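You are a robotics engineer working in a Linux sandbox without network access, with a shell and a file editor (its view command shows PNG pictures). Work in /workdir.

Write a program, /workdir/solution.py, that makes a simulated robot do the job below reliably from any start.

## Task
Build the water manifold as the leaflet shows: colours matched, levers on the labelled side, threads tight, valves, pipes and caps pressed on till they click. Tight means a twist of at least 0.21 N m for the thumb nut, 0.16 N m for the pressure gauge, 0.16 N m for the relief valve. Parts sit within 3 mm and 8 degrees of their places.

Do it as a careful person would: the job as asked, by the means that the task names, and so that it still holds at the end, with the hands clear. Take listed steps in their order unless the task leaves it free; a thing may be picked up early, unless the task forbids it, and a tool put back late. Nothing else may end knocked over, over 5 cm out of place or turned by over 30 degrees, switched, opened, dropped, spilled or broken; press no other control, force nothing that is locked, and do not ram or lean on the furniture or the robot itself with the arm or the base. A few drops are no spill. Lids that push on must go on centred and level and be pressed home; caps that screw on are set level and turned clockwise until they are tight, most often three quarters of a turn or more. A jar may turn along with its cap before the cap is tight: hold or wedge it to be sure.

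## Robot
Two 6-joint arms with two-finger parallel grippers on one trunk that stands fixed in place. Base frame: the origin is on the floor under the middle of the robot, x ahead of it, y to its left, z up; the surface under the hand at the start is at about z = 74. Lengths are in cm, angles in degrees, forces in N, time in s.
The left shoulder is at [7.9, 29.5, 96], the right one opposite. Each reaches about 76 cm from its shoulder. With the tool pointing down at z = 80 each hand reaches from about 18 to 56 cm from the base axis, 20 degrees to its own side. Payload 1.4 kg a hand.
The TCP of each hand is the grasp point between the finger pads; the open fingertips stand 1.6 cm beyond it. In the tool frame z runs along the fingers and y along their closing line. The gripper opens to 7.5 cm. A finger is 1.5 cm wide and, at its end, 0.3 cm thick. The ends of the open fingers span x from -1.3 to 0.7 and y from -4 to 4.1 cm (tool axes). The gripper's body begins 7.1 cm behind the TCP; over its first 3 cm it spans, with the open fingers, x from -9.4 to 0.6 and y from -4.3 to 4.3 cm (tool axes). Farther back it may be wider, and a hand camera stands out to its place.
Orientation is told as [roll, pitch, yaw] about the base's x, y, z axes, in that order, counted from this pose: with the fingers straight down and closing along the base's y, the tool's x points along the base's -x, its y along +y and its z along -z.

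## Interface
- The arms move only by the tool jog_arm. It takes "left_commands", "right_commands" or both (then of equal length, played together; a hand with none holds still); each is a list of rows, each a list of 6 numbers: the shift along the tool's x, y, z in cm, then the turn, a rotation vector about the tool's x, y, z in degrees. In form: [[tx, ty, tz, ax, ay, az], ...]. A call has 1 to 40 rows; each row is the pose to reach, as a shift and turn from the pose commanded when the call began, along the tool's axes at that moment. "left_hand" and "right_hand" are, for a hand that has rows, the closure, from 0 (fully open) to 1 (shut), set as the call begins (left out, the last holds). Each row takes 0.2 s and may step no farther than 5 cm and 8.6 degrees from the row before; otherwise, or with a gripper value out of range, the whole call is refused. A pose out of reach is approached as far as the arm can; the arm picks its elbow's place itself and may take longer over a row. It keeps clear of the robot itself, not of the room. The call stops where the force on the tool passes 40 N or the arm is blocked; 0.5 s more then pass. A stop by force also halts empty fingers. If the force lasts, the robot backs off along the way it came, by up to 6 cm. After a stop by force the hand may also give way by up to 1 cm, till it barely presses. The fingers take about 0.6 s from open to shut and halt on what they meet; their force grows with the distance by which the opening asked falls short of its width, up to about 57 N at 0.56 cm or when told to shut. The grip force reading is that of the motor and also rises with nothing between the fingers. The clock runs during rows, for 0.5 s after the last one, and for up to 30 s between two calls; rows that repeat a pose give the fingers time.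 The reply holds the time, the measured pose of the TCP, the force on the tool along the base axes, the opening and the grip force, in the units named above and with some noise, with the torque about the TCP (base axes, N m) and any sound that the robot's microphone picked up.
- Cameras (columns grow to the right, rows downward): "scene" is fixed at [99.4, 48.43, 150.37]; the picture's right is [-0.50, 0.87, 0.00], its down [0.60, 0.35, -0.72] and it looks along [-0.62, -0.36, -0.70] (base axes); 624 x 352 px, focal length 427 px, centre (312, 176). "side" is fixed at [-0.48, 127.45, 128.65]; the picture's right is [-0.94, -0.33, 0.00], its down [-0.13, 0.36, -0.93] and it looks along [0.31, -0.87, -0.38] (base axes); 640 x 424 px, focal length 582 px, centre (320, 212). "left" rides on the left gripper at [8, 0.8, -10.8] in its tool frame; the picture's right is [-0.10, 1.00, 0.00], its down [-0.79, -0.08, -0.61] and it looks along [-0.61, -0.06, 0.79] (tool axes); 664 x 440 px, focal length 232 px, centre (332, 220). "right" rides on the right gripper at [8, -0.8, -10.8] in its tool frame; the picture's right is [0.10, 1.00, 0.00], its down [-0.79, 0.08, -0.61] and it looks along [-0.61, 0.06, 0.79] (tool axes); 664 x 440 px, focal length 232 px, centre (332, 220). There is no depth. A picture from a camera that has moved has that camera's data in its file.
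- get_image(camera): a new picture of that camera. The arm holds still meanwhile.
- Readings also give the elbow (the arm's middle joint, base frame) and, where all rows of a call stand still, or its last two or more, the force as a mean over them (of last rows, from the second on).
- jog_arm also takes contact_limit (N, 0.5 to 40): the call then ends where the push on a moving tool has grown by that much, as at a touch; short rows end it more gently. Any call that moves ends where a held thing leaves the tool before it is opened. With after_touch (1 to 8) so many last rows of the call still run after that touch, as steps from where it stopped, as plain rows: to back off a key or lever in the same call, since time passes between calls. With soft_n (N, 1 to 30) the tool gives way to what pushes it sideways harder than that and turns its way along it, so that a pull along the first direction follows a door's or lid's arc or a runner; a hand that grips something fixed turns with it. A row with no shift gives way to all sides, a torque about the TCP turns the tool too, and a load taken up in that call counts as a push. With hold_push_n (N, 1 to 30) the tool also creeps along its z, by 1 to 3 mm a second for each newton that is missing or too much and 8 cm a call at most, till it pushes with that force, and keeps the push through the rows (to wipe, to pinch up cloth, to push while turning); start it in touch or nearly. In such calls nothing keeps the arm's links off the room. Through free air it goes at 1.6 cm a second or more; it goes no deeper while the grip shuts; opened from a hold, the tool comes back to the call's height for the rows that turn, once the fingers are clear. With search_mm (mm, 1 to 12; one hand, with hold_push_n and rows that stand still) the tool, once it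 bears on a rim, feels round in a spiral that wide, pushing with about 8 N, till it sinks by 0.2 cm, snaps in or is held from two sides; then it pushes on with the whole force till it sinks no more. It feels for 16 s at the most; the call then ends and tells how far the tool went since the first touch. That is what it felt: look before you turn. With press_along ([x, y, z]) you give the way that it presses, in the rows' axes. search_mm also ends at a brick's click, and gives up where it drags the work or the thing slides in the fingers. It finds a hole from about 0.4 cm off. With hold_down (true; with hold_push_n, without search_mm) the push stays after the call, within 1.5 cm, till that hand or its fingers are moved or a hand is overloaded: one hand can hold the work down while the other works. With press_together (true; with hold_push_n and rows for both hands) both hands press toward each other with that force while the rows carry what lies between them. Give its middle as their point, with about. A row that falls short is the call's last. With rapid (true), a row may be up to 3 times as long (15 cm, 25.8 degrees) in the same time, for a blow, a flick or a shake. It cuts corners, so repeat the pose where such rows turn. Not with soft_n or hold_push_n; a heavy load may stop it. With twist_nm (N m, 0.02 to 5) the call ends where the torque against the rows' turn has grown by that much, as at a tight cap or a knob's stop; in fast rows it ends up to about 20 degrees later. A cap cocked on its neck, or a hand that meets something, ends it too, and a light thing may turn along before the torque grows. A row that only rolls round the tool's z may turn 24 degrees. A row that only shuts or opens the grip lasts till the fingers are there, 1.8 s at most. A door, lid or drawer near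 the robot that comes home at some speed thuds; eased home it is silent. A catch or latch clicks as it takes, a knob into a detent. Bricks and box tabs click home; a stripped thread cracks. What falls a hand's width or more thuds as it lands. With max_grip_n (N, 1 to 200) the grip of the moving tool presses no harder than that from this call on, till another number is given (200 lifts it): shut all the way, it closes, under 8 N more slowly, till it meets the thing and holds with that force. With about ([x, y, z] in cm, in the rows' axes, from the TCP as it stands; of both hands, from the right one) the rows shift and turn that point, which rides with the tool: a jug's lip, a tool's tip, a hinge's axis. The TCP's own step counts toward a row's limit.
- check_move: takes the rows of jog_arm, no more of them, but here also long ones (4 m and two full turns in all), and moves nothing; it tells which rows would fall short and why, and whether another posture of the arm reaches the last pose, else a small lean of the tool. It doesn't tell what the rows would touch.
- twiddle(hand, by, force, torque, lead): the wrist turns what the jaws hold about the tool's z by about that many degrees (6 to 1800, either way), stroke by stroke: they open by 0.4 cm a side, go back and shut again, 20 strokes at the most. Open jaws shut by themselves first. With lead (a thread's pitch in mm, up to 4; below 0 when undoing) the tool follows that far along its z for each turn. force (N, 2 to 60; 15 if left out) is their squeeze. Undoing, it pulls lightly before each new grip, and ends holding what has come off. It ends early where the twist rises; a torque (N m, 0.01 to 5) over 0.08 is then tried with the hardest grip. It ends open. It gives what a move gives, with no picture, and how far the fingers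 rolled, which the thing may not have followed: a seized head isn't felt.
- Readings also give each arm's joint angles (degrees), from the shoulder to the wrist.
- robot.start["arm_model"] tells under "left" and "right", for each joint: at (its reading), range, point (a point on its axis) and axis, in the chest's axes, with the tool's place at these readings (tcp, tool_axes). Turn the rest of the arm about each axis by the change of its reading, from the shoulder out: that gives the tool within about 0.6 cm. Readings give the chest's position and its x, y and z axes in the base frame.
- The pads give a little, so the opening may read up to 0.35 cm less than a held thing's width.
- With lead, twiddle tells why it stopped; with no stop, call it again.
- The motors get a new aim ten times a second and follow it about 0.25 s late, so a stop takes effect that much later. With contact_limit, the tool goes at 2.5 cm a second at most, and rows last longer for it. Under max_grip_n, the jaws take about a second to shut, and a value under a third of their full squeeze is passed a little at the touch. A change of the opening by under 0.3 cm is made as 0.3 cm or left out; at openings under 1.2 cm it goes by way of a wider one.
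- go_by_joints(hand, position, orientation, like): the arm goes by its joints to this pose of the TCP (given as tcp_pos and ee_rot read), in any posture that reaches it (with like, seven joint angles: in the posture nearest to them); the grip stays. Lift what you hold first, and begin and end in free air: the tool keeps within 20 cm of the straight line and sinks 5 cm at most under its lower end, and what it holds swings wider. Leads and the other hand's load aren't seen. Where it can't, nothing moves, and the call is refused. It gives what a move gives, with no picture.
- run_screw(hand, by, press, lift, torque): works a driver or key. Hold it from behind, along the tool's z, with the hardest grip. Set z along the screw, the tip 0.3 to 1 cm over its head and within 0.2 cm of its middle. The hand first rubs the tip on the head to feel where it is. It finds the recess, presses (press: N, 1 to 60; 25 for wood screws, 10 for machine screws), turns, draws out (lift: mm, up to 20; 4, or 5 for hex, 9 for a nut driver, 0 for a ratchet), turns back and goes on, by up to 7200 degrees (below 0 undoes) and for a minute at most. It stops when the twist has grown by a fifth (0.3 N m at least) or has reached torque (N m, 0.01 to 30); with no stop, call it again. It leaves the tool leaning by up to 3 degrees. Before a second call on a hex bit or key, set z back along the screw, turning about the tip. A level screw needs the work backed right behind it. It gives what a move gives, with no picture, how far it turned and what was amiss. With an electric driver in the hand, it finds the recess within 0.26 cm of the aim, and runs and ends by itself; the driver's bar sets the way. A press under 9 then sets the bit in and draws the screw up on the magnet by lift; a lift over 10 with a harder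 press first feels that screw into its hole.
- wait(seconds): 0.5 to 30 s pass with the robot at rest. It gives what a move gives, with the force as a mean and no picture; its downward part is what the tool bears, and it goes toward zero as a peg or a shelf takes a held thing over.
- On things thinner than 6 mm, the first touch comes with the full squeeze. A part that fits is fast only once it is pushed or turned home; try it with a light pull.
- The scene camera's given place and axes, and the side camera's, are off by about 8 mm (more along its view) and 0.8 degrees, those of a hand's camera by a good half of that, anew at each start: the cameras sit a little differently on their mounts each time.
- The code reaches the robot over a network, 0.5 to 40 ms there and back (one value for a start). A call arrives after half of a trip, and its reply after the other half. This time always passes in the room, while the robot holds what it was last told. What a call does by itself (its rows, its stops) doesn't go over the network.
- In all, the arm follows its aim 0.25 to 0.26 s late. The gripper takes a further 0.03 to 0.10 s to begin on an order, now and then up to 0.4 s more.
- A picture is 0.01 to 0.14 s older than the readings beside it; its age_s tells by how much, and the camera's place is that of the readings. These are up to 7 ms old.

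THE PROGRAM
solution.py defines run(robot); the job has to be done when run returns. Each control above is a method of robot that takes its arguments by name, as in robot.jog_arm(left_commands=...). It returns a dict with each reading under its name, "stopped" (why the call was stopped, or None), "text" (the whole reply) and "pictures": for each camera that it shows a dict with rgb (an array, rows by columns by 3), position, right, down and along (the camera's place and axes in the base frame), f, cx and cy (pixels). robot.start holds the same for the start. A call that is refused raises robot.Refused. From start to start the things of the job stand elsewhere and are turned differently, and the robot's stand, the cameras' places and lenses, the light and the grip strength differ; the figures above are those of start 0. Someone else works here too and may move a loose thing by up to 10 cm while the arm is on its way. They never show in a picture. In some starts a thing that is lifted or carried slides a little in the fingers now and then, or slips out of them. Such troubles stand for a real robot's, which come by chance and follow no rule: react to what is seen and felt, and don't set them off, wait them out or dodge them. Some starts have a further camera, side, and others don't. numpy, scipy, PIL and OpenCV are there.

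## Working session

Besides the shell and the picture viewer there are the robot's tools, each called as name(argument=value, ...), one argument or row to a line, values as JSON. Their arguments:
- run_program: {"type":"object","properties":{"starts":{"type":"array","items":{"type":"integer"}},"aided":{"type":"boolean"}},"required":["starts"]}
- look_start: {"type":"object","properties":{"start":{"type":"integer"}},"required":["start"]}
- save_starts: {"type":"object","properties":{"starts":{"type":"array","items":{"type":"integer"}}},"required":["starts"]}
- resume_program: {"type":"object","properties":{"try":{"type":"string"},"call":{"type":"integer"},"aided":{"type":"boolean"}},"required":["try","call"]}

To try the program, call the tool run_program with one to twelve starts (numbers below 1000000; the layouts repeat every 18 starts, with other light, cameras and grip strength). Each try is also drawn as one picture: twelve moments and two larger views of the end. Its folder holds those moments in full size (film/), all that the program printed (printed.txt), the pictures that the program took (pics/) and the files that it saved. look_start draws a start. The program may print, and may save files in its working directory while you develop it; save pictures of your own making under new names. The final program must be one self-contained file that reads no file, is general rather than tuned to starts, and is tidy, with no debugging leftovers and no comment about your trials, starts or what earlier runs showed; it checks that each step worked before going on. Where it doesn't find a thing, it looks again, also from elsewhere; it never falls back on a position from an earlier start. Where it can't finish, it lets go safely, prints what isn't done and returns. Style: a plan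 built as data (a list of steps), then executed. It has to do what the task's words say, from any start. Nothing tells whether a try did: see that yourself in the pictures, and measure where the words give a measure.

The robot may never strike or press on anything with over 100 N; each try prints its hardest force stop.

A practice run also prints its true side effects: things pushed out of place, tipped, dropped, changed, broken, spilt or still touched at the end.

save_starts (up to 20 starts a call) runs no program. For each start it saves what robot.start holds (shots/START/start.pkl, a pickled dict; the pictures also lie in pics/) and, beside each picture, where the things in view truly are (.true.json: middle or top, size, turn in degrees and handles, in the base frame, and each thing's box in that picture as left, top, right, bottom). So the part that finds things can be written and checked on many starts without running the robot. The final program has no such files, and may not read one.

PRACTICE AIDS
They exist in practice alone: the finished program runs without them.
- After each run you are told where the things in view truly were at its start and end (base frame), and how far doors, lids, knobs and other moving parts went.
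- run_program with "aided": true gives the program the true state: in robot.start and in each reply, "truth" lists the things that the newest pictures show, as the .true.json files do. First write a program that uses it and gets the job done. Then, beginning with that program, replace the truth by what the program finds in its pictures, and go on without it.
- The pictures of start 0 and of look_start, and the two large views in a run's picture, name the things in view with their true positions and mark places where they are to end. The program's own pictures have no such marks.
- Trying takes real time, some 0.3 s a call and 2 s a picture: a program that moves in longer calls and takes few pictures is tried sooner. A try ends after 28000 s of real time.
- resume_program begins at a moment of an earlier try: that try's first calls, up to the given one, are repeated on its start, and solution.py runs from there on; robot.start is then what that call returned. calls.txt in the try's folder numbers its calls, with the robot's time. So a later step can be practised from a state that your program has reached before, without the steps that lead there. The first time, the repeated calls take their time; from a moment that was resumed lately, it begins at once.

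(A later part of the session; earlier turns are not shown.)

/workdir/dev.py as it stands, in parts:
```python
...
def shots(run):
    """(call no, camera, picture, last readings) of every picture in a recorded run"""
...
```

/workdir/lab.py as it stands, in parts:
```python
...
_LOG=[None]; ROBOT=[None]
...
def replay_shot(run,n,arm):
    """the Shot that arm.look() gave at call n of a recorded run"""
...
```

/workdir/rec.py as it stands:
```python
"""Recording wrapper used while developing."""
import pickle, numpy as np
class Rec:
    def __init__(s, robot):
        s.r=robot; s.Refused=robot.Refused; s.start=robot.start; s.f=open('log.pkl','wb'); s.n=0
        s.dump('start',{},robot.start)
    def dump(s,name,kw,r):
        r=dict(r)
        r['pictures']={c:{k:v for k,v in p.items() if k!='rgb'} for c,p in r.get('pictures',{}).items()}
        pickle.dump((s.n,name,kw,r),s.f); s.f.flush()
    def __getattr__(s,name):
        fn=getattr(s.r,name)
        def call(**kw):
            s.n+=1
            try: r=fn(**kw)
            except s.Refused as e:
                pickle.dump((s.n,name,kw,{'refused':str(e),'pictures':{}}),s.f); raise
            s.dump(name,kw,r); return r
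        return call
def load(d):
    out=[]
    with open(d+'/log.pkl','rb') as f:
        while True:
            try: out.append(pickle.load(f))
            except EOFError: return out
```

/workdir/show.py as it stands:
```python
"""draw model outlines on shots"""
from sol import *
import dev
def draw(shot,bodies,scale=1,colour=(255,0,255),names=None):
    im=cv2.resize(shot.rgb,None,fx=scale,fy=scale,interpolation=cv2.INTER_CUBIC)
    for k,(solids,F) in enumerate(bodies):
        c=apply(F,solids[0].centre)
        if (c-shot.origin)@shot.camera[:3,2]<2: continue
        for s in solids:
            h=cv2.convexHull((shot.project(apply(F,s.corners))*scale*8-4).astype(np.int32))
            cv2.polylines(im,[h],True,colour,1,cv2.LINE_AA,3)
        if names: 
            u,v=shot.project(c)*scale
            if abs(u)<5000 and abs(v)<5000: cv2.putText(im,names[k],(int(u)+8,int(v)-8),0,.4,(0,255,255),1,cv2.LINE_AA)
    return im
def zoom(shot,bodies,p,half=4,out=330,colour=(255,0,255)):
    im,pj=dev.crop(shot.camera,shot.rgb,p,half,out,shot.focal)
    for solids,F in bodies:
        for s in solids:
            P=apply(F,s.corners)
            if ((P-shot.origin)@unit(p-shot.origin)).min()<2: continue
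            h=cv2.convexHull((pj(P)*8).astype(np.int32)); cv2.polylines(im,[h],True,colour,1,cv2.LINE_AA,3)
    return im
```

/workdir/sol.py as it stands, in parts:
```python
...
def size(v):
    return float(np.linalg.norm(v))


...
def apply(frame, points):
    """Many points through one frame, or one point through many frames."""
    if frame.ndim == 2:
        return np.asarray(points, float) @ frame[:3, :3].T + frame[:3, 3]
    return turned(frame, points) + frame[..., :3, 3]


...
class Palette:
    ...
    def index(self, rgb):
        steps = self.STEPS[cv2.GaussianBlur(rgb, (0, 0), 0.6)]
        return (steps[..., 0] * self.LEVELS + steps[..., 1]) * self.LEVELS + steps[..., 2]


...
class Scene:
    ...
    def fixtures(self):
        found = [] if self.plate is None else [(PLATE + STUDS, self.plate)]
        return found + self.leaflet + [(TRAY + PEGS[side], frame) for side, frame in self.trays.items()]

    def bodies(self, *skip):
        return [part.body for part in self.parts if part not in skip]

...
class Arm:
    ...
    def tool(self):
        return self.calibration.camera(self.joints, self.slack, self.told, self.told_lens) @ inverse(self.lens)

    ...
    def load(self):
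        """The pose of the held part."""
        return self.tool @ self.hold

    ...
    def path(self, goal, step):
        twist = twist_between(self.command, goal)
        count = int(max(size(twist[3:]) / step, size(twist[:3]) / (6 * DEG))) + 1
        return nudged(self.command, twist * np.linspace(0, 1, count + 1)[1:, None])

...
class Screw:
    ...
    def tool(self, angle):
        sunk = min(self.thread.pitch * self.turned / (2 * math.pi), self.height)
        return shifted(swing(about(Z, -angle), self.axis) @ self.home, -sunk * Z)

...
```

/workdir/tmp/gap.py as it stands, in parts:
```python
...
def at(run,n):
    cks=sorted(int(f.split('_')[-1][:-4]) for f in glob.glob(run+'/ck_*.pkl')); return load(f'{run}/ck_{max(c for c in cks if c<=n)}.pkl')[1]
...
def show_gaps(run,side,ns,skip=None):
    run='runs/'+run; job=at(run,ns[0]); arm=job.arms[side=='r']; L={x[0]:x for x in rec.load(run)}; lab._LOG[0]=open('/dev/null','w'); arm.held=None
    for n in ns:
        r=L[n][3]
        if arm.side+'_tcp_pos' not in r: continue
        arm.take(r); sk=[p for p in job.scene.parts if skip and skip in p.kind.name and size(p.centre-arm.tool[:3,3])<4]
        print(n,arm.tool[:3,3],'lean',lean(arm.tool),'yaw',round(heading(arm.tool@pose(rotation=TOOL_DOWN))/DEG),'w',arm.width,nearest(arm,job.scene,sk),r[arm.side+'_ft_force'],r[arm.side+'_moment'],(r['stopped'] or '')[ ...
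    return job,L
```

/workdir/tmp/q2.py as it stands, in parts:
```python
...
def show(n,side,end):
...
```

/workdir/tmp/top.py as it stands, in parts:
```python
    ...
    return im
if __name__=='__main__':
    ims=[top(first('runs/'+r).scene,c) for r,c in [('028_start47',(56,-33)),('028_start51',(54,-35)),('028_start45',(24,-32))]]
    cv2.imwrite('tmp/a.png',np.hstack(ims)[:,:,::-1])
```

```bash
cd /workdir && W=190 ./lg 030_start57 1015 1180 "track"
```

```text
[1015] step [0. 0.] [-0.6 -0.46 0.11 0.11 -0.22 1.57] push 0.38 F[4. -6. 3.] T(-0.5 -7.1 7.4 t1 y-89)
[1016] step [0. 0.] [-0.93 -0.66 0.06 0.11 -0.22 1.57] push 0.67 F[3. -5. 3.] T(-0.6 -7.0 7.4 t1 y-89)
[1017] step [0. 0.] [-1.1 -0.77 0.09 0.11 -0.22 1.55] push 0.68 F[2. -3. 2.] T(-0.6 -7.0 7.4 t2 y-89)
[1018] step [0. 0.] [-1.43 -0.97 0.08 0.11 -0.21 1.56] push 0.7 F[3. -6. 3.] T(-0.6 -7.0 7.3 t2 y-89)
[1019] step [0. 0.] [-1.76 -1.18 0.06 0.1 -0.18 1.56] push 0.7 F[2. -3. 2.] T(-0.6 -7.0 7.3 t2 y-89)
[1020] step [0. 0.] [-1.52 -0.98 0.01 -0.08 0.08 1.34] push 0.47 F[2. -4. -0.] T(-0.7 -6.7 7.1 t2 y-89)
[1021] step [-0.04 -0.02] [-0.77 -0.56 -0.05 -0.22 0.34 1.48] push 0.85 F[-3. 6. -0.] T(-0.9 -6.5 7.3 t1 y-89)
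[1022] step [0.02 -0.06] [-0.6 -0.46 -0.07 -0.11 0.15 1.5 ] push 0.73 F[0. -1. 0.] T(-0.7 -6.7 7.3 t1 y-89)
[1023] step [0.08 -0.01] [-0.6 -0.46 -0.21 0.01 -0.05 1.46] push 0.66 F[1. -1. 1.] T(-0.6 -6.9 7.3 t1 y-89)
[1024] step [0.07 0.07] [-0.68 -0.56 -0.26 0.03 -0.02 1.29] push 0.53 F[2. -4. -0.] T(-0.7 -6.8 7.1 t1 y-90)
[1025] step [-0.01 0.11] [-0.43 -0.45 -0.48 -0.04 0.12 1.19] push 0.6 F[2. -3. -0.] T(-0.7 -6.7 7.0 t1 y-90)
[1026] step [-0.09 0.08] [-0.6 -0.46 -0.39 -0.02 0.03 1.12] push 0.63 F[2. -5. 1.] T(-0.7 -6.8 7.0 t1 y-90)
[1027] sink [-0.6 -0.46 -0.51 -0.02 0.04 1.06] push 0.74 F[-2. 3. 1.] T(-0.7 -6.8 6.9 t1 y-90)
[1028] sink [-0.51 -0.46 -0.56 -0.01 0.05 1.07] push 0.81 F[-2. 1. 0.] T(-0.7 -6.8 6.9 t1 y-90)
[1029] sink [-0.6 -0.36 -0.61 -0.01 0.05 1.06] push 0.79 F[-2. 1. 0.] T(-0.7 -6.8 6.9 t1 y-90)
[1031] held 108 0.71 [-0.01 0.33 0.06 0. -0.01 0.02] | other 106 [-0.36 3.05 -0.81 -0.04 -0.02 0.31] 2.31
[1031] is in? [-0.56 -0.03 -0.67 -0. 0.04 1.04]
[1031] most push 40
[1032] press 6 [-0.57 -0.35 -1.13 -0.12 -0.12 0.98] trim [0.13 -0.31 -0.06] F[1. -4. 6.] [0.05 0.08 0.02] None T(-0.7 -6.8 6.8 t1 y-90)
[1033] press 8 [-0.22 -0.66 -0.76 -0.04 -0.07 0.63] trim [0.24 -0.42 0.18] F[-4. 8. 6.] [-0.06 -0.04 0.02] None T(-0.7 -6.8 6.4 t1 y-90)
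[1034] press 10 [-0.63 -0.87 -0.85 -0.15 -0.23 0.63] trim [0.17 -0.35 0.2 ] F[3. -4. 11.] [0.03 0. -0.09] None T(-0.7 -6.8 6.4 t1 y-90)
[1035] press 13 [-0.38 -0.69 -0.93 -0.2 -0.2 0.58] trim [0.31 -0.19 0.26] F[1. 1. 11.] [-0.01 -0.08 -0.04] None T(-0.7 -6.8 6.4 t1 y-90)
[1036] press 16 [-0.45 -0.79 -0.81 -0.09 -0.16 0.57] trim [0.3 -0.15 0.35] F[3. -4. 14.] [0.03 -0.05 -0.02] None T(-0.7 -6.8 6.3 t1 y-90)
[1037] press 18 [-0.2 -0.6 -0.8 -0.09 -0.09 0.51] trim [0.34 -0.06 0.37] F[0. -1. 16.] [-0.04 -0.11 0.01] None T(-0.7 -6.8 6.3 t1 y-90)
[1038] press 20 [-0.11 -0.6 -0.68 -0.01 -0.04 0.45] trim [0.24 -0.07 0.38] F[-0. -1. 19.] [-0.05 -0.16 0.05] None T(-0.7 -6.8 6.2 t1 y-90)
[1039] press 23 [0.24 -0.5 -0.72 -0.08 0.11 -0.06] trim [0.11 -0.09 0.33] F[1. -2. 21.] [0.06 0. 0.04] None heard: snap T(-0.7 -6.8 5.9 t0 y-90)
[1040] press 25 [0.01 -0.69 -0.81 -0.08 0.09 -0.05] trim [-0.18 -0.15 0.3 ] F[2. -3. 24.] [0.09 -0.08 0.04] a row fell short T(-0.7 -6.8 5.9 t0 y-90)
[1045] inspect [61, 48, 44] 116 [-0.26 1.04 -0.13 -0. 0.05 -0.04] mount 377 734 T(-0.7 -6.8 5.9 t0 y-90)
[1045] checkpoint == pipe 1 sim 1575.0
[1045] carry blue pipe [38.1 -34.85 77.93] 1.0 r w1.8 -15>-15
[1046] TROUBLE pipe 1 the left arm was stopped: a row fell short 
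[1046] checkpoint == pipe 1 sim 1580.4
[1046] carry blue pipe [38.1 -34.85 77.93] 1.0 r w1.8 -15>-15
[1050] rivals [0.87 0.05 0.08 0.05] [0.87]
[1058] down [0.11 -0.11 -0.17 0.08 -0.02 0.07] open 4.86 F[-1. 0. 0.]
[1059] shut 1.87 1.8 [0.14 0.08 0.25 -0.05 0. -0. ]
[1063] held 70 0.8 [-0.41 -1.32 0.05 -0.16 0.05 0.12] | other 71 [-0.37 -0.69 0.1 -0.19 0.06 0.24] 1.87
[1066] held 46 0.52 [-0.07 -0. 0.08 -0.01 -0.01 0. ] | other 52 [-0.17 0.99 0.14 -0.04 0.01 0.15] 1.87
[1066] mount 0 306 [-0.02 0.01 -0.03 0.01 -0.04 -0.01]
[1069] plate 0 0.0 [0. 0. 0. 0. 0. 0.]
[1069] plate 45 0.78 [0.12 0.02 4.99 8.76 20.2 0.08]
[1069] TROUBLE pipe 1 the right arm cannot reach [42.8 21.3 94.3] 
[1073] held 72 0.82 [0.01 -0. -0.05 -0. 0.01 0.02] | other 56 [-0.28 -2.99 0.03 -0.32 0.04 0.1 ] 1.87
[1076] step [0. 0.] [0.01 -0.22 0.14 0.11 0.01 0.65] push -0.5 F[0. 0. 0.] T(-15.3 -22.3 0.7 t1 y-14)
[1077] step [0. 0.] [0.08 -0.16 0.07 -0.05 -0.09 0.25] push -0.1 F[0. 0. 0.] T(-15.4 -22.4 0.3 t1 y-14)
[1078] step [0. 0.] [0.09 -0.15 -0.06 0.05 0. -0.08] push -0.03 F[-0. -1. -0.] T(-15.3 -22.3 0.0 t1 y-14)
[1079] step [0. 0.] [0.08 -0.15 0.04 0.03 0.01 -0.09] push 0.26 F[1. 0. 4.] T(-15.3 -22.3 0.0 t1 y-14)
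[1080] step [0. 0.] [0.09 -0.29 0.01 0.07 0.05 -0.11] push 0.54 F[0. -1. 6.] T(-15.3 -22.3 0.0 t1 y-14)
[1081] sink [0.09 -0.29 0.01 0.07 0.05 -0.09] push 0.52 F[0. -0. 5.] T(-15.3 -22.3 0.0 t0 y-14)
[1084] checkpoint == pipe 1 sim 1621.0
[1084] carry blue pipe [28.8 -7.27 77.45] 1.0 l w1.8 -10>-10
[1088] rivals [0.88 0.11 0.1 0.11] [0.88]
[1095] down [-0.17 0.25 0.15 0.01 -0.01 0.03] open 4.86 F[-2. 3. -0.]
[1096] shut 1.85 1.8 [-0.05 -0.14 0.02 -0.04 0.05 -0.09]
[1100] held 56 0.65 [-1. 0.41 0.25 0.12 0.12 0.05] | other 47 [-0.78 -4.92 0.16 -0.48 0.08 0.2 ] 1.85
[1103] held 63 0.73 [-0.23 0.3 0.05 0.05 0.01 0.01] | other 64 [-0.18 1.05 0.13 0.02 0. 0.18] 1.85
[1103] mount 329 531 [0.06 0.58 0.06 0.09 0.05 0.06]
[1108] held 64 0.74 [-0.18 -0. 0.06 -0.01 0.01 0.01] | other 52 [0.26 -3.37 0.05 -0.46 -0.06 0.22] 1.85
[1108] mount 339 566 [-0.03 0.56 0.07 0.05 0.06 0.03]
[1111] step [0. 0.] [-0.03 0.39 0.3 -0.12 0.04 2.16] push -0.38 F[1. -1. -0.] T(-0.9 6.7 11.6 t0 y52)
[1112] step [0. 0.] [-0.14 0.31 0.28 -0.03 0.08 2.03] push 0.17 F[1. -1. -1.] T(-0.8 6.8 11.5 t0 y52)
[1113] step [0. 0.] [-0.17 0.02 0.35 0.15 0.05 1.92] push 0.19 F[-0. -0. 0.] T(-0.7 6.7 11.4 t1 y52)
[1114] step [0. 0.] [-0.16 0.11 0.36 0.05 0.07 1.53] push -0.09 F[-0. -0. 1.] T(-0.7 6.7 11.0 t1 y52)
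[1115] step [0. 0.] [-0.27 0.03 0.46 0.04 0.03 1.26] push -0.06 F[0. 0. -0.] T(-0.8 6.7 10.7 t1 y52)
[1116] step [0. 0.] [-0.28 -0.07 0.42 0.06 0.04 0.87] push -0.05 F[2. -0. 1.] T(-0.8 6.7 10.4 t1 y52)
[1117] sink [-0.39 -0.16 0.39 0.03 0.01 0.08] push 0.01 F[1. -2. 1.] T(-0.8 6.7 9.6 t1 y52)
[1118] sink [-0.4 -0.26 0.43 0.06 0.01 -0.01] push 0.58 F[3. -1. 6.] T(-0.8 6.7 9.5 t1 y52)
[1119] sink [-0.4 -0.26 0.46 0.07 0. -0.02] push 0.59 F[3. -1. 6.] T(-0.8 6.7 9.5 t1 y52)
[1119] is in? [-0.4 -0.26 0.46 0.07 0. -0.02]
[1119] most push 42
[1120] press 6 [-0.27 -0.5 0.38 0.07 -0.12 -0.01] trim [0.22 -0.15 0. ] F[1. 1. 8.] [-0.09 -0.03 0.02] None T(-0.8 6.7 9.5 t1 y53)
[1121] press 8 [-0.28 -0.56 0.38 0.1 -0.12 0.04] trim [0.33 -0.15 0.04] F[5. -0. 10.] [-0.07 0.06 0.02] None T(-0.8 6.7 9.5 t1 y53)
[1122] press 10 [-0. -0.56 0.43 0.1 -0.12 0.02] trim [0.44 -0.12 0.07] F[-2. 1. 11.] [-0.08 0. -0.01] None T(-0.8 6.6 9.5 t1 y53)
[1123] press 13 [-0.03 -0.71 0.53 0.16 0.02 0. ] trim [0.39 -0.11 0.07] F[-3. 0. 14.] [-0.01 -0.08 0.01] None T(-0.8 6.6 9.5 t1 y53)
[1124] press 16 [0.03 -0.88 0.35 0.12 -0.11 -0. ] trim [0.36 -0.01 0.02] F[-5. 1. 16.] [-0.09 -0.14 0. ] None T(-0.8 6.6 9.4 t2 y53)
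[1125] press 18 [-0.04 -0.64 0.43 0.19 -0.09 -0.05] trim [0.31 0.15 0.07] F[2. -1. 18.] [-0.04 0.02 0.02] None heard: snap T(-0.8 6.6 9.4 t1 y53)
[1126] press 20 [0.04 -0.59 0.55 0.21 -0.05 -0.05] trim [0.3 0.17 0.07] F[2. -1. 22.] [-0.09 0.05 0. ] None T(-0.8 6.6 9.4 t1 y53)
[1127] press 11 [-0. -0.56 0.43 0.15 -0.13 -0.07] trim [0.25 0.16 0.01] F[0. -0. 11.] [-0.02 0.05 -0.02] None T(-0.7 6.6 9.4 t1 y53)
[1128] press 4 [-0.06 -0.5 0.52 0.1 -0.12 -0.1 ] trim [0.23 0.14 0.02] F[2. -0. 6.] [-0.05 0.02 -0.01] None T(-0.7 6.6 9.4 t1 y53)
[1129] press 0 [0.09 -0.31 0.44 0.11 -0.14 -0.11] trim [0.24 0.09 -0.01] F[2. -0. 1.] [-0.08 0.05 -0.05] None T(-0.7 6.6 9.4 t0 y53)
[1134] inspect [49, 30, 23] 77 [0.22 0.22 -0. 0. -0.01 -0.08] mount 353 571 T(-0.7 6.6 9.4 t0 y53)
[1134] checkpoint == pipe 2 sim 1672.4
[1134] carry red pipe [22.43 -53.35 74.99] 0.04 r w1.8 38>-50
[1138] rivals [-0.36 0.97 -0.36 -0.35] [0.97 0.09]
[1145] down [0.02 0.17 -0.05 0. -0.07 0.02] open 4.06 F[-1. -2. -1.]
[1146] shut 2.11 1.8 [-0.05 0.16 -0.15 0. -0.11 0.05]
[1150] held 117 0.8 [-1.26 0.62 2.03 0.24 0.26 0.02] | other 120 [-1.3 -0.29 1.94 0.22 0.26 0.15] 2.11
[1154] held 117 0.8 [-0.09 -0.5 0.44 -0.03 0.03 0.12] | other 127 [0.05 -0.56 0.51 -0.05 0.06 0.38] 2.11
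[1154] mount 203 304 [-0.28 0.74 -0.06 0.22 -0.3 -0.03]
[1159] held 128 0.88 [-0.1 -0.59 0.07 0.01 0.01 0.11] | other 127 [0.19 1.28 0.13 0.02 0.03 0.23] 2.11
[1159] mount 199 328 [-0.22 0.91 0.09 0.12 -0.17 -0.07]
[1164] step [0. 0.] [0.13 -0.19 0.01 0.03 0.04 2.45] push -0.28 F[-1. 0. 0.] T(-0.4 2.0 12.0 t0 y140)
[1165] step [0. 0.] [0.04 -0.13 0.05 0.03 0.04 2.13] push -0.29 F[3. 2. 1.] T(-0.4 2.0 11.6 t0 y140)
[1166] step [0. 0.] [-0.04 -0.08 0.09 -0.03 -0.03 1.83] push -0.0 F[-4. -5. -1.] T(-0.4 2.0 11.3 t0 y140)
[1167] step [0. 0.] [-0.12 -0.02 0.01 -0.03 0.01 1.53] push 0.0 F[0. -0. 1.] T(-0.4 2.0 11.1 t0 y140)
[1168] step [0. 0.] [-0.04 -0.08 0.1 -0.01 0.06 1.3 ] push 0.07 F[2. 3. 1.] T(-0.4 2.0 10.8 t0 y140)
[1169] step [0. 0.] [0.21 -0.25 0.04 0.01 0.07 1.02] push 0.18 F[5. 7. 1.] T(-0.4 2.1 10.5 t0 y140)
[1170] sink [0.29 -0.3 0.08 0.01 0.07 0.51] push 0.29 F[0. 1. 1.] T(-0.4 2.0 10.0 t1 y140)
[1171] sink [0.29 -0.3 0.01 0.08 0.16 0.01] push 0.3 F[3. 3. 3.] T(-0.3 2.1 9.5 t1 y140)
[1172] sink [0.41 -0.47 -0.06 0.14 0.19 -0.05] push 0.54 F[-4. -4. 2.] T(-0.3 2.2 9.5 t0 y140)
[1173] sink [0.41 -0.47 0.04 0.12 0.21 -0.01] push 0.64 F[-0. -1. 2.] T(-0.3 2.2 9.5 t0 y140)
[1173] is in? [0.41 -0.47 0.04 0.12 0.21 -0.01]
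[1173] most push 12
[1178] inspect [100, 73, 54] 122 [-0.43 0.2 0. 0. 0. 0.11] mount 205 344 T(-0.3 2.1 9.5 t0 y140)
[1178] TROUBLE pipe 2 the red pipe is not home yet 
[1178] checkpoint == pipe 2 sim 1727.1
[1178] carry red pipe [43.54 17.2 86.81] 1.0 l w1.8 -10>-10
```

```bash
cd /workdir && cat > tmp/raw.py <<'E'
import sys,rec,numpy as np
np.set_printoptions(precision=1,suppress=True,linewidth=200)
run,side,a,b=sys.argv[1],{'l':'left','r':'right'}[sys.argv[2]],int(sys.argv[3]),int(sys.argv[4])
for n,name,kw,r in rec.load('runs/'+run):
    if a<=n<=b and side+'_tcp_pos' in r and name!='get_image':
        rows=kw.get(side+'_commands'); 
        t=[l for l in r['text'].split('\n') if not l.startswith(('left_','right_','time','chest'))]
        print(n,name[:4],rows and (len(rows),np.array(rows[-1])),{k:round(v,2) for k,v in kw.items() if 'comm' not in k},np.array(r[side+'_tcp_pos']),np.array(r[side+'_ee_rot']),'J',np.array(r[side+'_joint angles'])[[0,1,3,4,5,6]].round(),'F',np.array(r[side+'_ft_force']).round(),r[side+'_width'],' '.join(t)[:300])
E
./py tmp/raw.py 030_start57 l 1037 1047 | sed 's/  */ /g'
```

```text
1037 jog_ (1, array([ 1. , 0.5, 0.8, -1.4, 1.8, 0.9])) {} [ 34.8 -12.6 84.5] [ 0.7 -29.6 -0.5] J [ 60. 51. 63. 51. 116. 56.] F [ 0. -1. 16.] 2.31 left joints allow a turn about the tool's z of: [180.0, -60.0]
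1038 jog_ (1, array([ 1. , 0.5, 0.8, -1.2, 1.6, 0.7])) {} [ 34.8 -12.5 84.4] [ 0.9 -29.5 -0.5] J [ 60. 51. 63. 51. 116. 56.] F [-0. -1. 19.] 2.31 left joints allow a turn about the tool's z of: [180.0, -60.0]
1039 jog_ (1, array([ 0.9, 0.5, 0.8, -1.2, 1.6, 0.8])) {} [ 34.7 -12.3 83.9] [ 1.4 -29.3 -0.8] J [ 60. 51. 64. 50. 116. 56.] F [ 1. -2. 21.] 2.31 left joints allow a turn about the tool's z of: [180.0, -60.0] heard: snap
1040 jog_ (1, array([ 1. , 0.4, 1.1, -0.8, 1.3, 0.6])) {} [ 34.6 -12.3 83.8] [ 1.2 -29.4 -0.8] J [ 60. 51. 64. 50. 116. 56.] F [ 2. -3. 24.] 2.31 left hand out of reach, approached as far as the arm can: row 1 (row 1: the arm would meet the robot's body; short by 0.7 cm and 1.0 degrees) left joints allow a turn about the tool's z of: [180.0, -60.0]
1041 jog_ (2, array([0., 0., 0., 0., 0., 0.])) {} [ 34.6 -12.3 83.8] [ 1.2 -29.4 -0.8] J [ 60. 51. 64. 50. 116. 56.] F [ 1. -4. 23.] 2.31 left joints allow a turn about the tool's z of: [180.0, -60.0]
1042 jog_ (2, array([0., 0., 0., 0., 0., 0.])) {'left_hand': 0.52} [ 33.7 -11.9 81.6] [ 2.8 -26.5 -2.1] J [ 60. 53. 66. 50. 114. 56.] F [ 2. -3. 17.] 3.59 left joints allow a turn about the tool's z of: [180.0, -60.0]
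1043 jog_ (8, array([-2.9, 0.1, -5.2, 0. , 0. , 0. ])) {} [ 32.1 -11.2 81.6] [ 7.9 -18.7 -5.4] J [ 60. 58. 54. 63. 110. 55.] F [-1. 1. -1.] 3.59 left joints allow a turn about the tool's z of: [180.0, -60.0]
1044 wait None {'seconds': 0.5} [ 32.1 -11.2 81.6] [ 7.8 -18.7 -5.4] J [ 60. 58. 54. 63. 110. 55.] F [-1. -1. 0.] 3.59 
1046 jog_ (32, array([ 3.6, 54.3, -10.5, -4.6, 30.4, -20.4])) {'left_hand': 0.0} [39.1 30.4 93.8] [22.8 8.5 11.2] J [ 6. 37. 70. 88. 109. 18.] F [ 6. -2. 1.] 7.48 left hand out of reach, approached as far as the arm can: row 22 (row 22: joint 4 at its end (1 is at the shoulder); short by 2.3 cm and 1.0 degrees) left joints allow a turn about the tool's z of: [140.0, -100.0]
1047 jog_ (8, array([ 10.6, 13.7, 2.7, 23. , -5.4, -10.6])) {'left_hand': 0.0} [26.6 41.9 98.2] [ 0.7 1.1 20.4] J [-28. 3. 101. 77. 91. -8.] F [ 2. -0. 0.] 7.48 left joints allow a turn about the tool's z of: [110.0, -130.0]
```

```bash
cd /workdir; cat > tmp/cm.py <<'E'
import rec,glob,collections,re
C=collections.Counter(); seen=0
for run in sorted(glob.glob('runs/*')):
    try: L=rec.load(run)
    except Exception as e: continue
    for n,name,kw,r in L:
        if name in('check_move','go_by_joints') and seen<6: print(run,n,name,{k:str(v)[:200] for k,v in r.items() if k!='pictures'}); seen+=1
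        if isinstance(r,dict) and 'out of reach' in r.get('text',''):
            l=[l for l in r['text'].split('\n') if 'out of reach' in l][0]; rows=kw.get('left_commands') or kw.get('right_commands')
            if run>'runs/026': print(run[5:],n,len(rows),l[l.index('can:')+4:],'|',r['stopped'])
E
./py tmp/cm.py | cut -c1-260
```

```text
runs/004_start0 1 go_by_joints {'stopped': 'None', 'text': 'time: 1.3\nleft_tcp_pos: [32.9, 21.89, 95.7]\nleft_ee_rot: [0.2, -0.2, -0.1]\nleft_ft_force: [0.2, 1.0, -0.3]\nleft_moment: [0.04, -0.02, -0.02]\nleft_width: 7.5\nleft_gripper_force: 0.0\nleft_joint a
runs/004_start0 2 go_by_joints {'stopped': 'None', 'text': 'time: 2.4\nleft_tcp_pos: [42.87, -2.2, 87.12]\nleft_ee_rot: [-19.0, 1.3, 49.5]\nleft_ft_force: [-5.7, 3.9, 0.2]\nleft_moment: [0.1, 0.0, -0.06]\nleft_width: 7.5\nleft_gripper_force: 0.0\nleft_joint an
runs/004_start0 21 go_by_joints {'stopped': 'None', 'text': 'time: 12.2\nleft_tcp_pos: [42.61, 10.48, 91.64]\nleft_ee_rot: [17.4, 1.4, -59.3]\nleft_ft_force: [-6.2, 4.9, -1.3]\nleft_moment: [-0.11, -0.01, 0.04]\nleft_width: 7.5\nleft_gripper_force: 0.1\nleft_j
runs/004_start0 24 go_by_joints {'refused': 'it found no way there; nothing moved'}
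runs/004_start0 25 go_by_joints {'stopped': 'None', 'text': 'time: 14.4\nleft_tcp_pos: [38.0, 1.8, 86.82]\nleft_ee_rot: [-14.9, -4.9, 17.4]\nleft_ft_force: [5.2, -2.9, 0.3]\nleft_moment: [0.15, 0.05, -0.03]\nleft_width: 7.5\nleft_gripper_force: 0.0\nleft_joint
runs/004_start0 28 go_by_joints {'refused': 'it found no way there; nothing moved'}
028_start45 160 5  row 1 (row 1: the arm would meet the robot's body; short by 1.0 cm and 0.0 degrees) | None
028_start45 166 6  row 1 (row 1: the arm would meet the robot's body; short by 0.3 cm and 0.0 degrees) | None
028_start45 705 5  row 5 (row 5: the arm would meet the robot's body; short by 1.9 cm and 1.0 degrees) | None
028_start45 711 5  row 2 (row 2: the arm would meet the robot's body; short by 1.4 cm and 0.0 degrees) | None
028_start45 717 5  row 2 (row 2: the arm would meet the robot's body; short by 1.6 cm and 0.0 degrees) | None
028_start45 723 5  row 2 (row 2: the arm would meet the robot's body; short by 1.0 cm and 0.0 degrees) | None
028_start45 729 5  row 2 (row 2: the arm would meet the robot's body; short by 1.5 cm and 0.0 degrees) | None
028_start45 735 5  row 2 (row 2: the arm would meet the robot's body; short by 1.2 cm and 0.0 degrees) | None
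028_start45 741 5  row 2 (row 2: the arm would meet the robot's body; short by 1.4 cm and 0.0 degrees) | None
028_start45 747 5  row 2 (row 2: the arm would meet the robot's body; short by 1.5 cm and 0.0 degrees) | None
028_start46 164 4  row 2 (row 2: the arm would meet the robot's body; short by 0.4 cm and 0.0 degrees) | None
028_start46 170 4  row 2 (row 2: the arm would meet the robot's body; short by 1.3 cm and 0.0 degrees) | None
028_start46 176 4  row 2 (row 2: the arm would meet the robot's body; short by 0.7 cm and 0.0 degrees) | None
028_start46 182 4  row 3 (row 3: the arm would meet the robot's body; short by 1.5 cm and 0.0 degrees) | None
028_start46 188 4  row 3 (row 3: the arm would meet the robot's body; short by 1.3 cm and 0.0 degrees) | None
030_start53 283 1  row 1 (row 1: the arm would meet the robot's body; short by 0.3 cm and 1.0 degrees) | None
030_start53 289 4  row 2 (row 2: the arm would meet the robot's body; short by 0.6 cm and 0.0 degrees) | None
030_start57 1040 1  row 1 (row 1: the arm would meet the robot's body; short by 0.7 cm and 1.0 degrees) | None
030_start57 1046 32  row 22 (row 22: joint 4 at its end (1 is at the shoulder); short by 2.3 cm and 1.0 degrees) | None
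030_start63 1405 4  row 1 (row 1: the arm would meet the robot's body; short by 0.3 cm and 0.0 degrees) | None
030_start65 176 6  row 5 (row 5: joint 4 at its end (1 is at the shoulder); short by 0.8 cm and 0.0 degrees) | None
```

```bash
cd /workdir && ./py tmp/raw.py 030_start53 l 226 330 | sed 's/  */ /g; s/left joints allow.*\]//' | cut -c1-230 | awk 'NR<=14 || (NR>=40 && NR<=62)'; W=190 ./lg 030_start53 180 335 "step\|sink"; cat rec.py | head -40
```

```text
226 wait None {'seconds': 0.5} [21.7 39.7 84. ] [ 1.6 8.1 44.4] J [-34. 8. 132. 48. 90. 10.] F [-0. 0. 1.] 7.45 
228 jog_ (3, array([-0.8, -0. , 4.7, -0. , 0. , 0. ])) {'left_hand': 0.47} [21.8 39.9 79.2] [ 1.6 8.3 44.2] J [-34. 17. 135. 36. 90. 10.] F [1. 0. 1.] 3.95 
229 jog_ (1, array([ 0.2, -0. , 0.1, 0. , 0.1, -0.2])) {} [21.5 39.6 79. ] [ 1.7 8.6 44.6] J [-34. 17. 136. 36. 90. 10.] F [ 4. 1. -2.] 3.95 
230 jog_ (1, array([-0.1, -0. , -0.1, 0. , -0. , -0. ])) {} [21.5 39.6 79. ] [ 1.7 8.7 44.5] J [-34. 17. 136. 36. 90. 10.] F [-1. -0. 0.] 3.95 
231 jog_ (1, array([-0.1, -0. , -0.1, 0. , -0.1, -0. ])) {} [21.6 39.6 79. ] [ 1.7 8.5 44.5] J [-34. 17. 136. 36. 90. 10.] F [-1. -1. -0.] 3.95 
232 wait None {'seconds': 0.5} [21.6 39.6 79. ] [ 1.7 8.5 44.5] J [-34. 17. 136. 36. 90. 10.] F [-1. -0. -0.] 3.95 
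234 jog_ (4, array([-0.4, -0.1, 2.2, 0. , 0. , 0. ])) {} [21.8 39.9 77.2] [ 1.6 8. 44.6] J [-34. 21. 136. 31. 90. 10.] F [-0. -1. 5.] 3.95 
235 jog_ (1, array([ 0.2, 0. , 0.4, -0. , 0.2, -0. ])) {} [21.8 39.9 77.2] [ 1.6 8.1 44.6] J [-34. 21. 136. 31. 90. 10.] F [-1. -1. 7.] 3.95 
236 jog_ (1, array([ 0.2, 0. , 0.4, -0. , 0.2, 0. ])) {} [21.8 39.9 77.2] [ 1.6 8.1 44.6] J [-34. 21. 136. 31. 90. 10.] F [ 2. 1. 12.] 3.95 
237 jog_ (1, array([ 0.2, 0. , 0.3, -0. , 0.2, 0. ])) {} [21.9 39.9 77.2] [ 1.7 8. 44.5] J [-34. 21. 136. 31. 90. 10.] F [ 2. 2. 16.] 3.95 
238 jog_ (1, array([0.2, 0. , 0.3, 0. , 0.2, 0.1])) {} [21.8 39.8 77.2] [ 1.7 8.1 44.5] J [-34. 21. 136. 31. 90. 10.] F [ 2. 2. 19.] 3.93 
239 jog_ (2, array([-0.9, -0.1, -1.7, -0.1, -1.2, 0.1])) {} [21.8 39.9 77.3] [ 2. 8.2 44.6] J [-34. 21. 136. 31. 90. 10.] F [1. 1. 2.] 3.95 
240 jog_ (2, array([ 0.1, 0.1, -0.1, -0.3, 0.1, -0.1])) {'left_hand': 0.34} [21.8 39.8 77.3] [ 1.9 8.3 44.7] J [-34. 21. 136. 31. 90. 10.] F [ 2. 0. -0.] 4.96 
241 jog_ (6, array([ 0.7, 0.2, -4.9, 0. , 0. , 0. ])) {} [21.8 39.9 82.2] [ 1.9 8.5 44.7] J [-34. 12. 133. 44. 90. 10.] F [-0. -1. -1.] 4.96 
272 jog_ (3, array([ 3.7, -0. , 4.1, -0. , -0. , 0. ])) {'left_hand': 0.55} [22.1 40.1 78.6] [ 3.8 -41.5 116.3] J [-10. 14. 144. 40. 128. 114.] F [1. 1. 1.] 3.34 
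273 jog_ (1, array([ 0.1, 0.2, 0. , 0. , -0. , -0.1])) {} [22. 39.9 78.4] [ 3.1 -41.6 116.9] J [-10. 14. 145. 39. 128. 115.] F [1. 1. 1.] 3.34 
274 wait None {'seconds': 0.5} [21.9 39.9 78.4] [ 3.1 -41.6 116.9] J [-10. 14. 145. 39. 128. 115.] F [0. 0. 0.] 3.34 
276 jog_ (4, array([ 1.4, -0.1, 1.7, -0. , -0. , 0. ])) {} [22.2 40. 76.4] [ 2.1 -41.3 117.6] J [-10. 19. 146. 32. 128. 115.] F [ 2. -1. 1.] 3.34 
277 jog_ (1, array([-0. , 0.2, 0.2, -0.5, -0.1, 0.3])) {} [22.2 40.1 76.2] [ 2. -41.4 117.6] J [-10. 20. 146. 32. 128. 115.] F [-1. 2. 3.] 3.34 
278 jog_ (1, array([-0.1, 0.3, 0.1, -0.5, -0.1, 0.3])) {} [22.2 40.1 76.2] [ 2.3 -41.3 117.5] J [-10. 20. 146. 32. 128. 114.] F [-2. 0. 3.] 3.34 
279 jog_ (1, array([-0.1, 0.3, 0.1, -0.4, -0.1, 0.2])) {} [22.2 40.1 76.2] [ 2.2 -41.4 117.6] J [-10. 20. 146. 32. 128. 114.] F [ 1. -2. 3.] 3.34 
280 jog_ (1, array([-0. , 0.3, 0.1, -0.4, -0.1, 0.3])) {} [22.2 40.1 76.2] [ 2.1 -41.4 117.8] J [-10. 20. 146. 32. 128. 115.] F [2. 1. 4.] 3.34 
281 jog_ (1, array([-0. , 0.3, 0.1, -0.4, -0.1, 0.4])) {} [22.2 40.1 76.2] [ 2.1 -41.4 117.8] J [-10. 20. 146. 32. 128. 115.] F [1. 0. 4.] 3.34 
282 jog_ (1, array([-0. , 0.3, 0.1, -0.4, -0.1, 0.4])) {} [22.1 40.1 76.2] [ 2.1 -41.4 117.8] J [-10. 20. 146. 32. 128. 115.] F [ 2. -0. 3.] 3.34 
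283 jog_ (1, array([-0. , 0.3, 0.1, -0.4, -0.1, 0.4])) {} [22.1 40.1 76.2] [ 2.1 -41.4 117.8] J [-10. 20. 146. 32. 128. 115.] F [ 2. -1. 3.] 3.34 left hand out of reach, approached as far as the arm can: row 1 (row 1: the arm woul
284 jog_ (2, array([0., 0., 0., 0., 0., 0.])) {'left_hand': 0.42} [22.1 40.2 76.2] [ 2.1 -41.6 117.7] J [-10. 20. 146. 32. 128. 114.] F [ 2. -0. 2.] 4.33 
285 jog_ (6, array([-3.3, 0.1, -3.7, -0. , 0. , -0. ])) {} [20.7 39.9 80.9] [ 6.4 -42.3 114.9] J [-10. 9. 144. 48. 128. 114.] F [ 0. -1. -3.] 4.33 
286 jog_ (3, array([-2.3, 0.2, -2.6, -0.7, -0.2, 0.8])) {'left_hand': 0.0} [21. 39.7 84.5] [ 7.9 -42.2 114. ] J [-10. 4. 139. 60. 128. 115.] F [-1. 1. -3.] 7.5 
287 wait None {'seconds': 0.5} [21. 39.7 84.5] [ 7.9 -42.2 114. ] J [-10. 4. 139. 60. 128. 115.] F [-0. 0. -1.] 7.5 
289 jog_ (4, array([ 3.9, 0.2, 4.7, -0. , -0. , 0. ])) {'left_hand': 0.36} [20.9 39.7 82.3] [ 7.7 -42.2 114.2] J [-10. 7. 142. 53. 128. 115.] F [-0. 0. 1.] 4.81 left hand out of reach, approached as far as the arm can: row 2 (row 
290 jog_ (2, array([0., 0., 0., 0., 0., 0.])) {'left_hand': 0.23} [20.9 39.7 82.3] [ 7.6 -42.2 114.3] J [-10. 7. 142. 53. 128. 115.] F [-1. -0. 1.] 5.79 
291 jog_ (6, array([-3.4, 0.5, -3.7, -0. , -0. , 0. ])) {} [20.5 39.6 86.9] [ 7.9 -42.2 114. ] J [-10. -1. 137. 66. 128. 115.] F [-0. 0. -4.] 5.79 
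292 jog_ (26, array([ 4.1, -1.1, 4.8, 33.8, 28.2, 117.5])) {'left_hand': 0.0} [20.9 40.4 80.8] [-0.1 13.6 -0.7] J [-24. 16. 134. 42. 96. -24.] F [0. 0. 0.] 7.5 
293 wait None {'seconds': 0.5} [20.9 40.4 80.8] [-0.1 13.7 -0.7] J [-24. 16. 134. 42. 96. -24.] F [0. 0. 1.] 7.5 
295 jog_ (1, array([-0.3, 0. , 1.8, 0. , 0. , 0. ])) {'left_hand': 0.36} [20.7 40.4 78.7] [-0.3 13.9 -0.8] J [-24. 20. 135. 37. 96. -24.] F [ 0. -1. 0.] 4.81 
296 jog_ (1, array([-0.2, -0.2, -0.4, 0.1, -0. , -0. ])) {} [20.7 40.1 78.8] [-0.5 14.3 -0.9] J [-24. 20. 135. 38. 95. -24.] F [ 0. 1. -1.] 4.81 
297 jog_ (1, array([-0.2, 0. , -0.3, -0.1, -0.2, 0. ])) {} [21.1 40.2 79.1] [-0.3 14. -0.8] J [-24. 20. 134. 39. 95. -24.] F [-3. -0. -0.] 4.81 
[180] found thumb nut [22.17 28.24 75.26] 1.0 0.7 0.85
[180] survey 18 missing [] trays {1: array([3. , -7.5 , 31.75]), -1: array([-0. , -4.5, -33. ])}
[180] checkpoint prepared real 271 cpu 22
[180] checkpoint == spacer at the inlet end sim 270.2
[180] carry spacer sleeve [29.66 32.52 75.63] 1.0 l w2.17 -5>-5
[184] track spacer sleeve 0.93 0.95 54 [-0.01 0. -0. 0.2 0.11 -0.03]
[188] track spacer sleeve 0.93 0.89 107 [0.01 0.01 -0. 0. 0.01 0. ]
[191] down [0.01 0.06 0.11 -0.04 -0.07 0.01] open 4.78 F[0. 0. 1.]
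[192] shut 2.05 2.17 [0.02 -0.04 -0.1 -0.02 -0.06 0.05]
[196] held 35 1.0 [-0.07 -0.18 0.02 -0.06 -0. -0. ] | other 35 [-0.03 0.5 0.05 -0.09 -0.01 0.05] 2.05
[199] held 35 1.0 [-0.06 -0.05 -0. -0. -0. 0. ] | other 35 [-0.05 -0.17 -0.01 -0. -0. 0. ] 2.05
[199] mount 138 149 [-0.13 0.25 -0.03 -0.02 -0.08 -0.02]
[203] held 34 0.97 [-0.04 -0. -0.03 0.01 0. -0.01] | other 34 [-0.06 -0.21 0.02 0.01 0. -0.01] 2.05
[203] mount 134 143 [-0.16 0.23 0.02 -0. -0.1 0.01]
[218] is in? [0.04 0.03 -0.18 0.16 0.09 0.16]
[224] inspect [47, 45, 16] 61 [-0.31 0.04 -0. 0.05 0.01 0.15] mount 128 136 T(0.1 15.2 0.9 t0 y5)
[224] checkpoint == spacer at the far end sim 312.9
[224] carry spacer sleeve [19.81 40.9 75.81] 1.0 l w2.17 5>5 stop[30. 0.]u
[227] track spacer sleeve 0.64 0.55 26 [0.01 0.01 -0. 0.08 0.14 0.02]
[233] track spacer sleeve 0.73 0.16 17 [-0. 0.01 -0. -0.6 0.29 0.03]
[233] track spacer sleeve 0.6 0.5 54 [0.03 0.02 -0. 0.01 0.02 -0.04]
[238] held up [2.5 1.8 19.4] [-0.81 -0.53 -1.16]
[239] down [-0.43 -0.04 -0.16 -0.15 -0.19 -0.44] open 3.98 F[1. 1. 2.]
[239] TROUBLE spacer at the far end the fingers do not get down to the spacer sleeve 
[241] checkpoint == spacer at the far end sim 332.6
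[241] carry spacer sleeve [19.9 41.06 75.79] 1.0 l w2.17 10>10 stop[30. 7.]u
[244] track spacer sleeve 0.94 1.0 52 [0. -0.02 -0. -0. 0.05 -0.08]
[248] track spacer sleeve 0.89 0.99 110 [-0.03 0. -0. 0.02 0. 0. ]
[253] held up [2. -8.5 22.3] [-0.38 -0.48 -1.37]
[254] down [-1.43 -0.88 0.79 -0.05 -0.17 -0.53] open 4.78 F[2. 1. 1.]
[254] TROUBLE spacer at the far end the fingers do not get down to the spacer sleeve 
[256] checkpoint == spacer at the far end sim 348.7
[256] carry spacer sleeve [19.92 41.11 75.71] 1.0 l w2.17 10>10 stop[30. 7.]u
[263] track spacer sleeve 0.7 0.57 55 [0.03 -0.02 -0. 0.16 0.11 -0.07]
[265] held up [-0.9 -5.4 19.4] [-0.1 0.01 -0.41]
[266] down [0.32 -0.93 0.06 0. 0.06 -0.58] open 3.98 F[-0. -0. -1.]
[266] TROUBLE spacer at the far end the fingers do not get down to the spacer sleeve 
[268] checkpoint == spacer at the far end sim 362.0
[268] carry spacer sleeve [20. 41.3 75.65] 1.0 l w2.17 -40>-40
[271] track spacer sleeve 0.93 0.82 58 [0.01 -0.01 0. -0.04 -0.1 -0. ]
[275] track spacer sleeve 0.91 0.79 111 [0.02 0.06 -0. -0.02 0.11 -0.12]
[283] TROUBLE spacer at the far end the left arm was stopped: a row fell short 
[285] checkpoint == spacer at the far end sim 384.5
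[285] carry spacer sleeve [19.94 41.31 75.53] 1.0 l w2.17 -40>-40
[288] track spacer sleeve 0.95 0.9 64 [-0.01 0.01 -0. -0.41 -0.08 0.08]
[289] TROUBLE spacer at the far end the left arm was stopped: a row fell short 
[291] checkpoint == spacer at the far end sim 390.7
[291] carry spacer sleeve [19.54 41.23 75.61] 1.0 l w2.17 10>10 stop[30. 7.]u
[294] track spacer sleeve 0.86 0.94 50 [0.01 0.01 0. -0.12 0.02 0.15]
[300] track spacer sleeve 0.8 0.82 91 [-0.02 -0. -0. 0.03 -0. 0. ]
[305] held up [2.7 -3.3 19.5] [-0.89 -0.55 -1.27]
[306] down [-1.19 0.36 0.48 -0.15 -0.23 -0.45] open 4.78 F[5. -2. 5.]
[306] TROUBLE spacer at the far end the fingers do not get down to the spacer sleeve 
[308] checkpoint == spacer at the far end sim 412.0
[308] carry spacer sleeve [19.45 41.25 75.77] 1.0 l w2.17 10>10 stop[30. 7.]u
[311] track spacer sleeve 0.89 0.98 51 [-0.01 -0.01 -0. 0. 0.04 -0.09]
[316] track spacer sleeve 0.74 0.95 106 [-0.01 -0.01 -0. -0.01 0. -0.02]
[322] held up [4. -4.8 18.1] [-0.94 -0.39 -1.02]
[323] down [-0.77 0.38 0.65 -0.21 -0.12 -0.32] open 3.38 F[3. -3. 7.]
[324] shut 1.96 2.17 [-1.27 0.66 0.59 -0.19 -0.21 -0.26]
[328] held 34 1.0 [0.13 0.18 0.03 0.05 -0.01 0.02] | other 34 [0.13 1.94 0.06 -0.05 -0.02 0.21] 1.96
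[331] held 34 1.0 [0.09 -0.07 0.04 -0.01 -0. 0.01] | other 35 [0.15 1.18 0.05 -0.07 -0.01 0.15] 1.96
"""Recording wrapper used while developing."""
import pickle, numpy as np
class Rec:
    def __init__(s, robot):
        s.r=robot; s.Refused=robot.Refused; s.start=robot.start; s.f=open('log.pkl','wb'); s.n=0
        s.dump('start',{},robot.start)
    def dump(s,name,kw,r):
        r=dict(r)
        r['pictures']={c:{k:v for k,v in p.items() if k!='rgb'} for c,p in r.get('pictures',{}).items()}
        pickle.dump((s.n,name,kw,r),s.f); s.f.flush()
    def __getattr__(s,name):
        fn=getattr(s.r,name)
        def call(**kw):
            s.n+=1
            try: r=fn(**kw)
            except s.Refused as e:
                pickle.dump((s.n,name,kw,{'refused':str(e),'pictures':{}}),s.f); raise
            s.dump(name,kw,r); return r
        return call
def load(d):
    out=[]
    with open(d+'/log.pkl','rb') as f:
        while True:
            try: out.append(pickle.load(f))
            except EOFError: return out
```

```bash
cd /workdir && cat > tmp/v1.py <<'E'
import sys; sys.path.insert(0,'tmp')
from gap import *
import show,cv2,dev
def views(run,items,half=7,px=420):
    run='runs/'+run; ims=[]
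    for n,side,name in items:
        job=at(run,n); arm=job.arms[side=='r']; arm.held=None; lab._LOG[0]=open('/dev/null','w'); sc=job.scene
        sh,T=replay_shot(run,max(x[0] for x in dev.shots(run) if x[0]<=n),arm)
        P=apply(arm.tool,Z*4) if name is None else min([p for p in sc.parts if name in p.kind.name],key=lambda p:size(p.centre-arm.tool[:3,3])).centre
        ims.append(np.vstack([show.zoom(sh,[],P,half,px),show.zoom(sh,sc.fixtures()+sc.bodies(),P,half,px)]))
    cv2.imwrite('tmp/a.png',np.hstack(ims)[:,:,::-1])
if __name__=='__main__':
    views(sys.argv[1],[(int(a.split(':')[0]),a.split(':')[1],(a.split(':')+[None])[2]) for a in sys.argv[3:]],float(sys.argv[2]))
E
./py tmp/v1.py 030_start53 7 227:l:spacer 244:l:spacer 271:l:spacer
```

```text
(no output)
```

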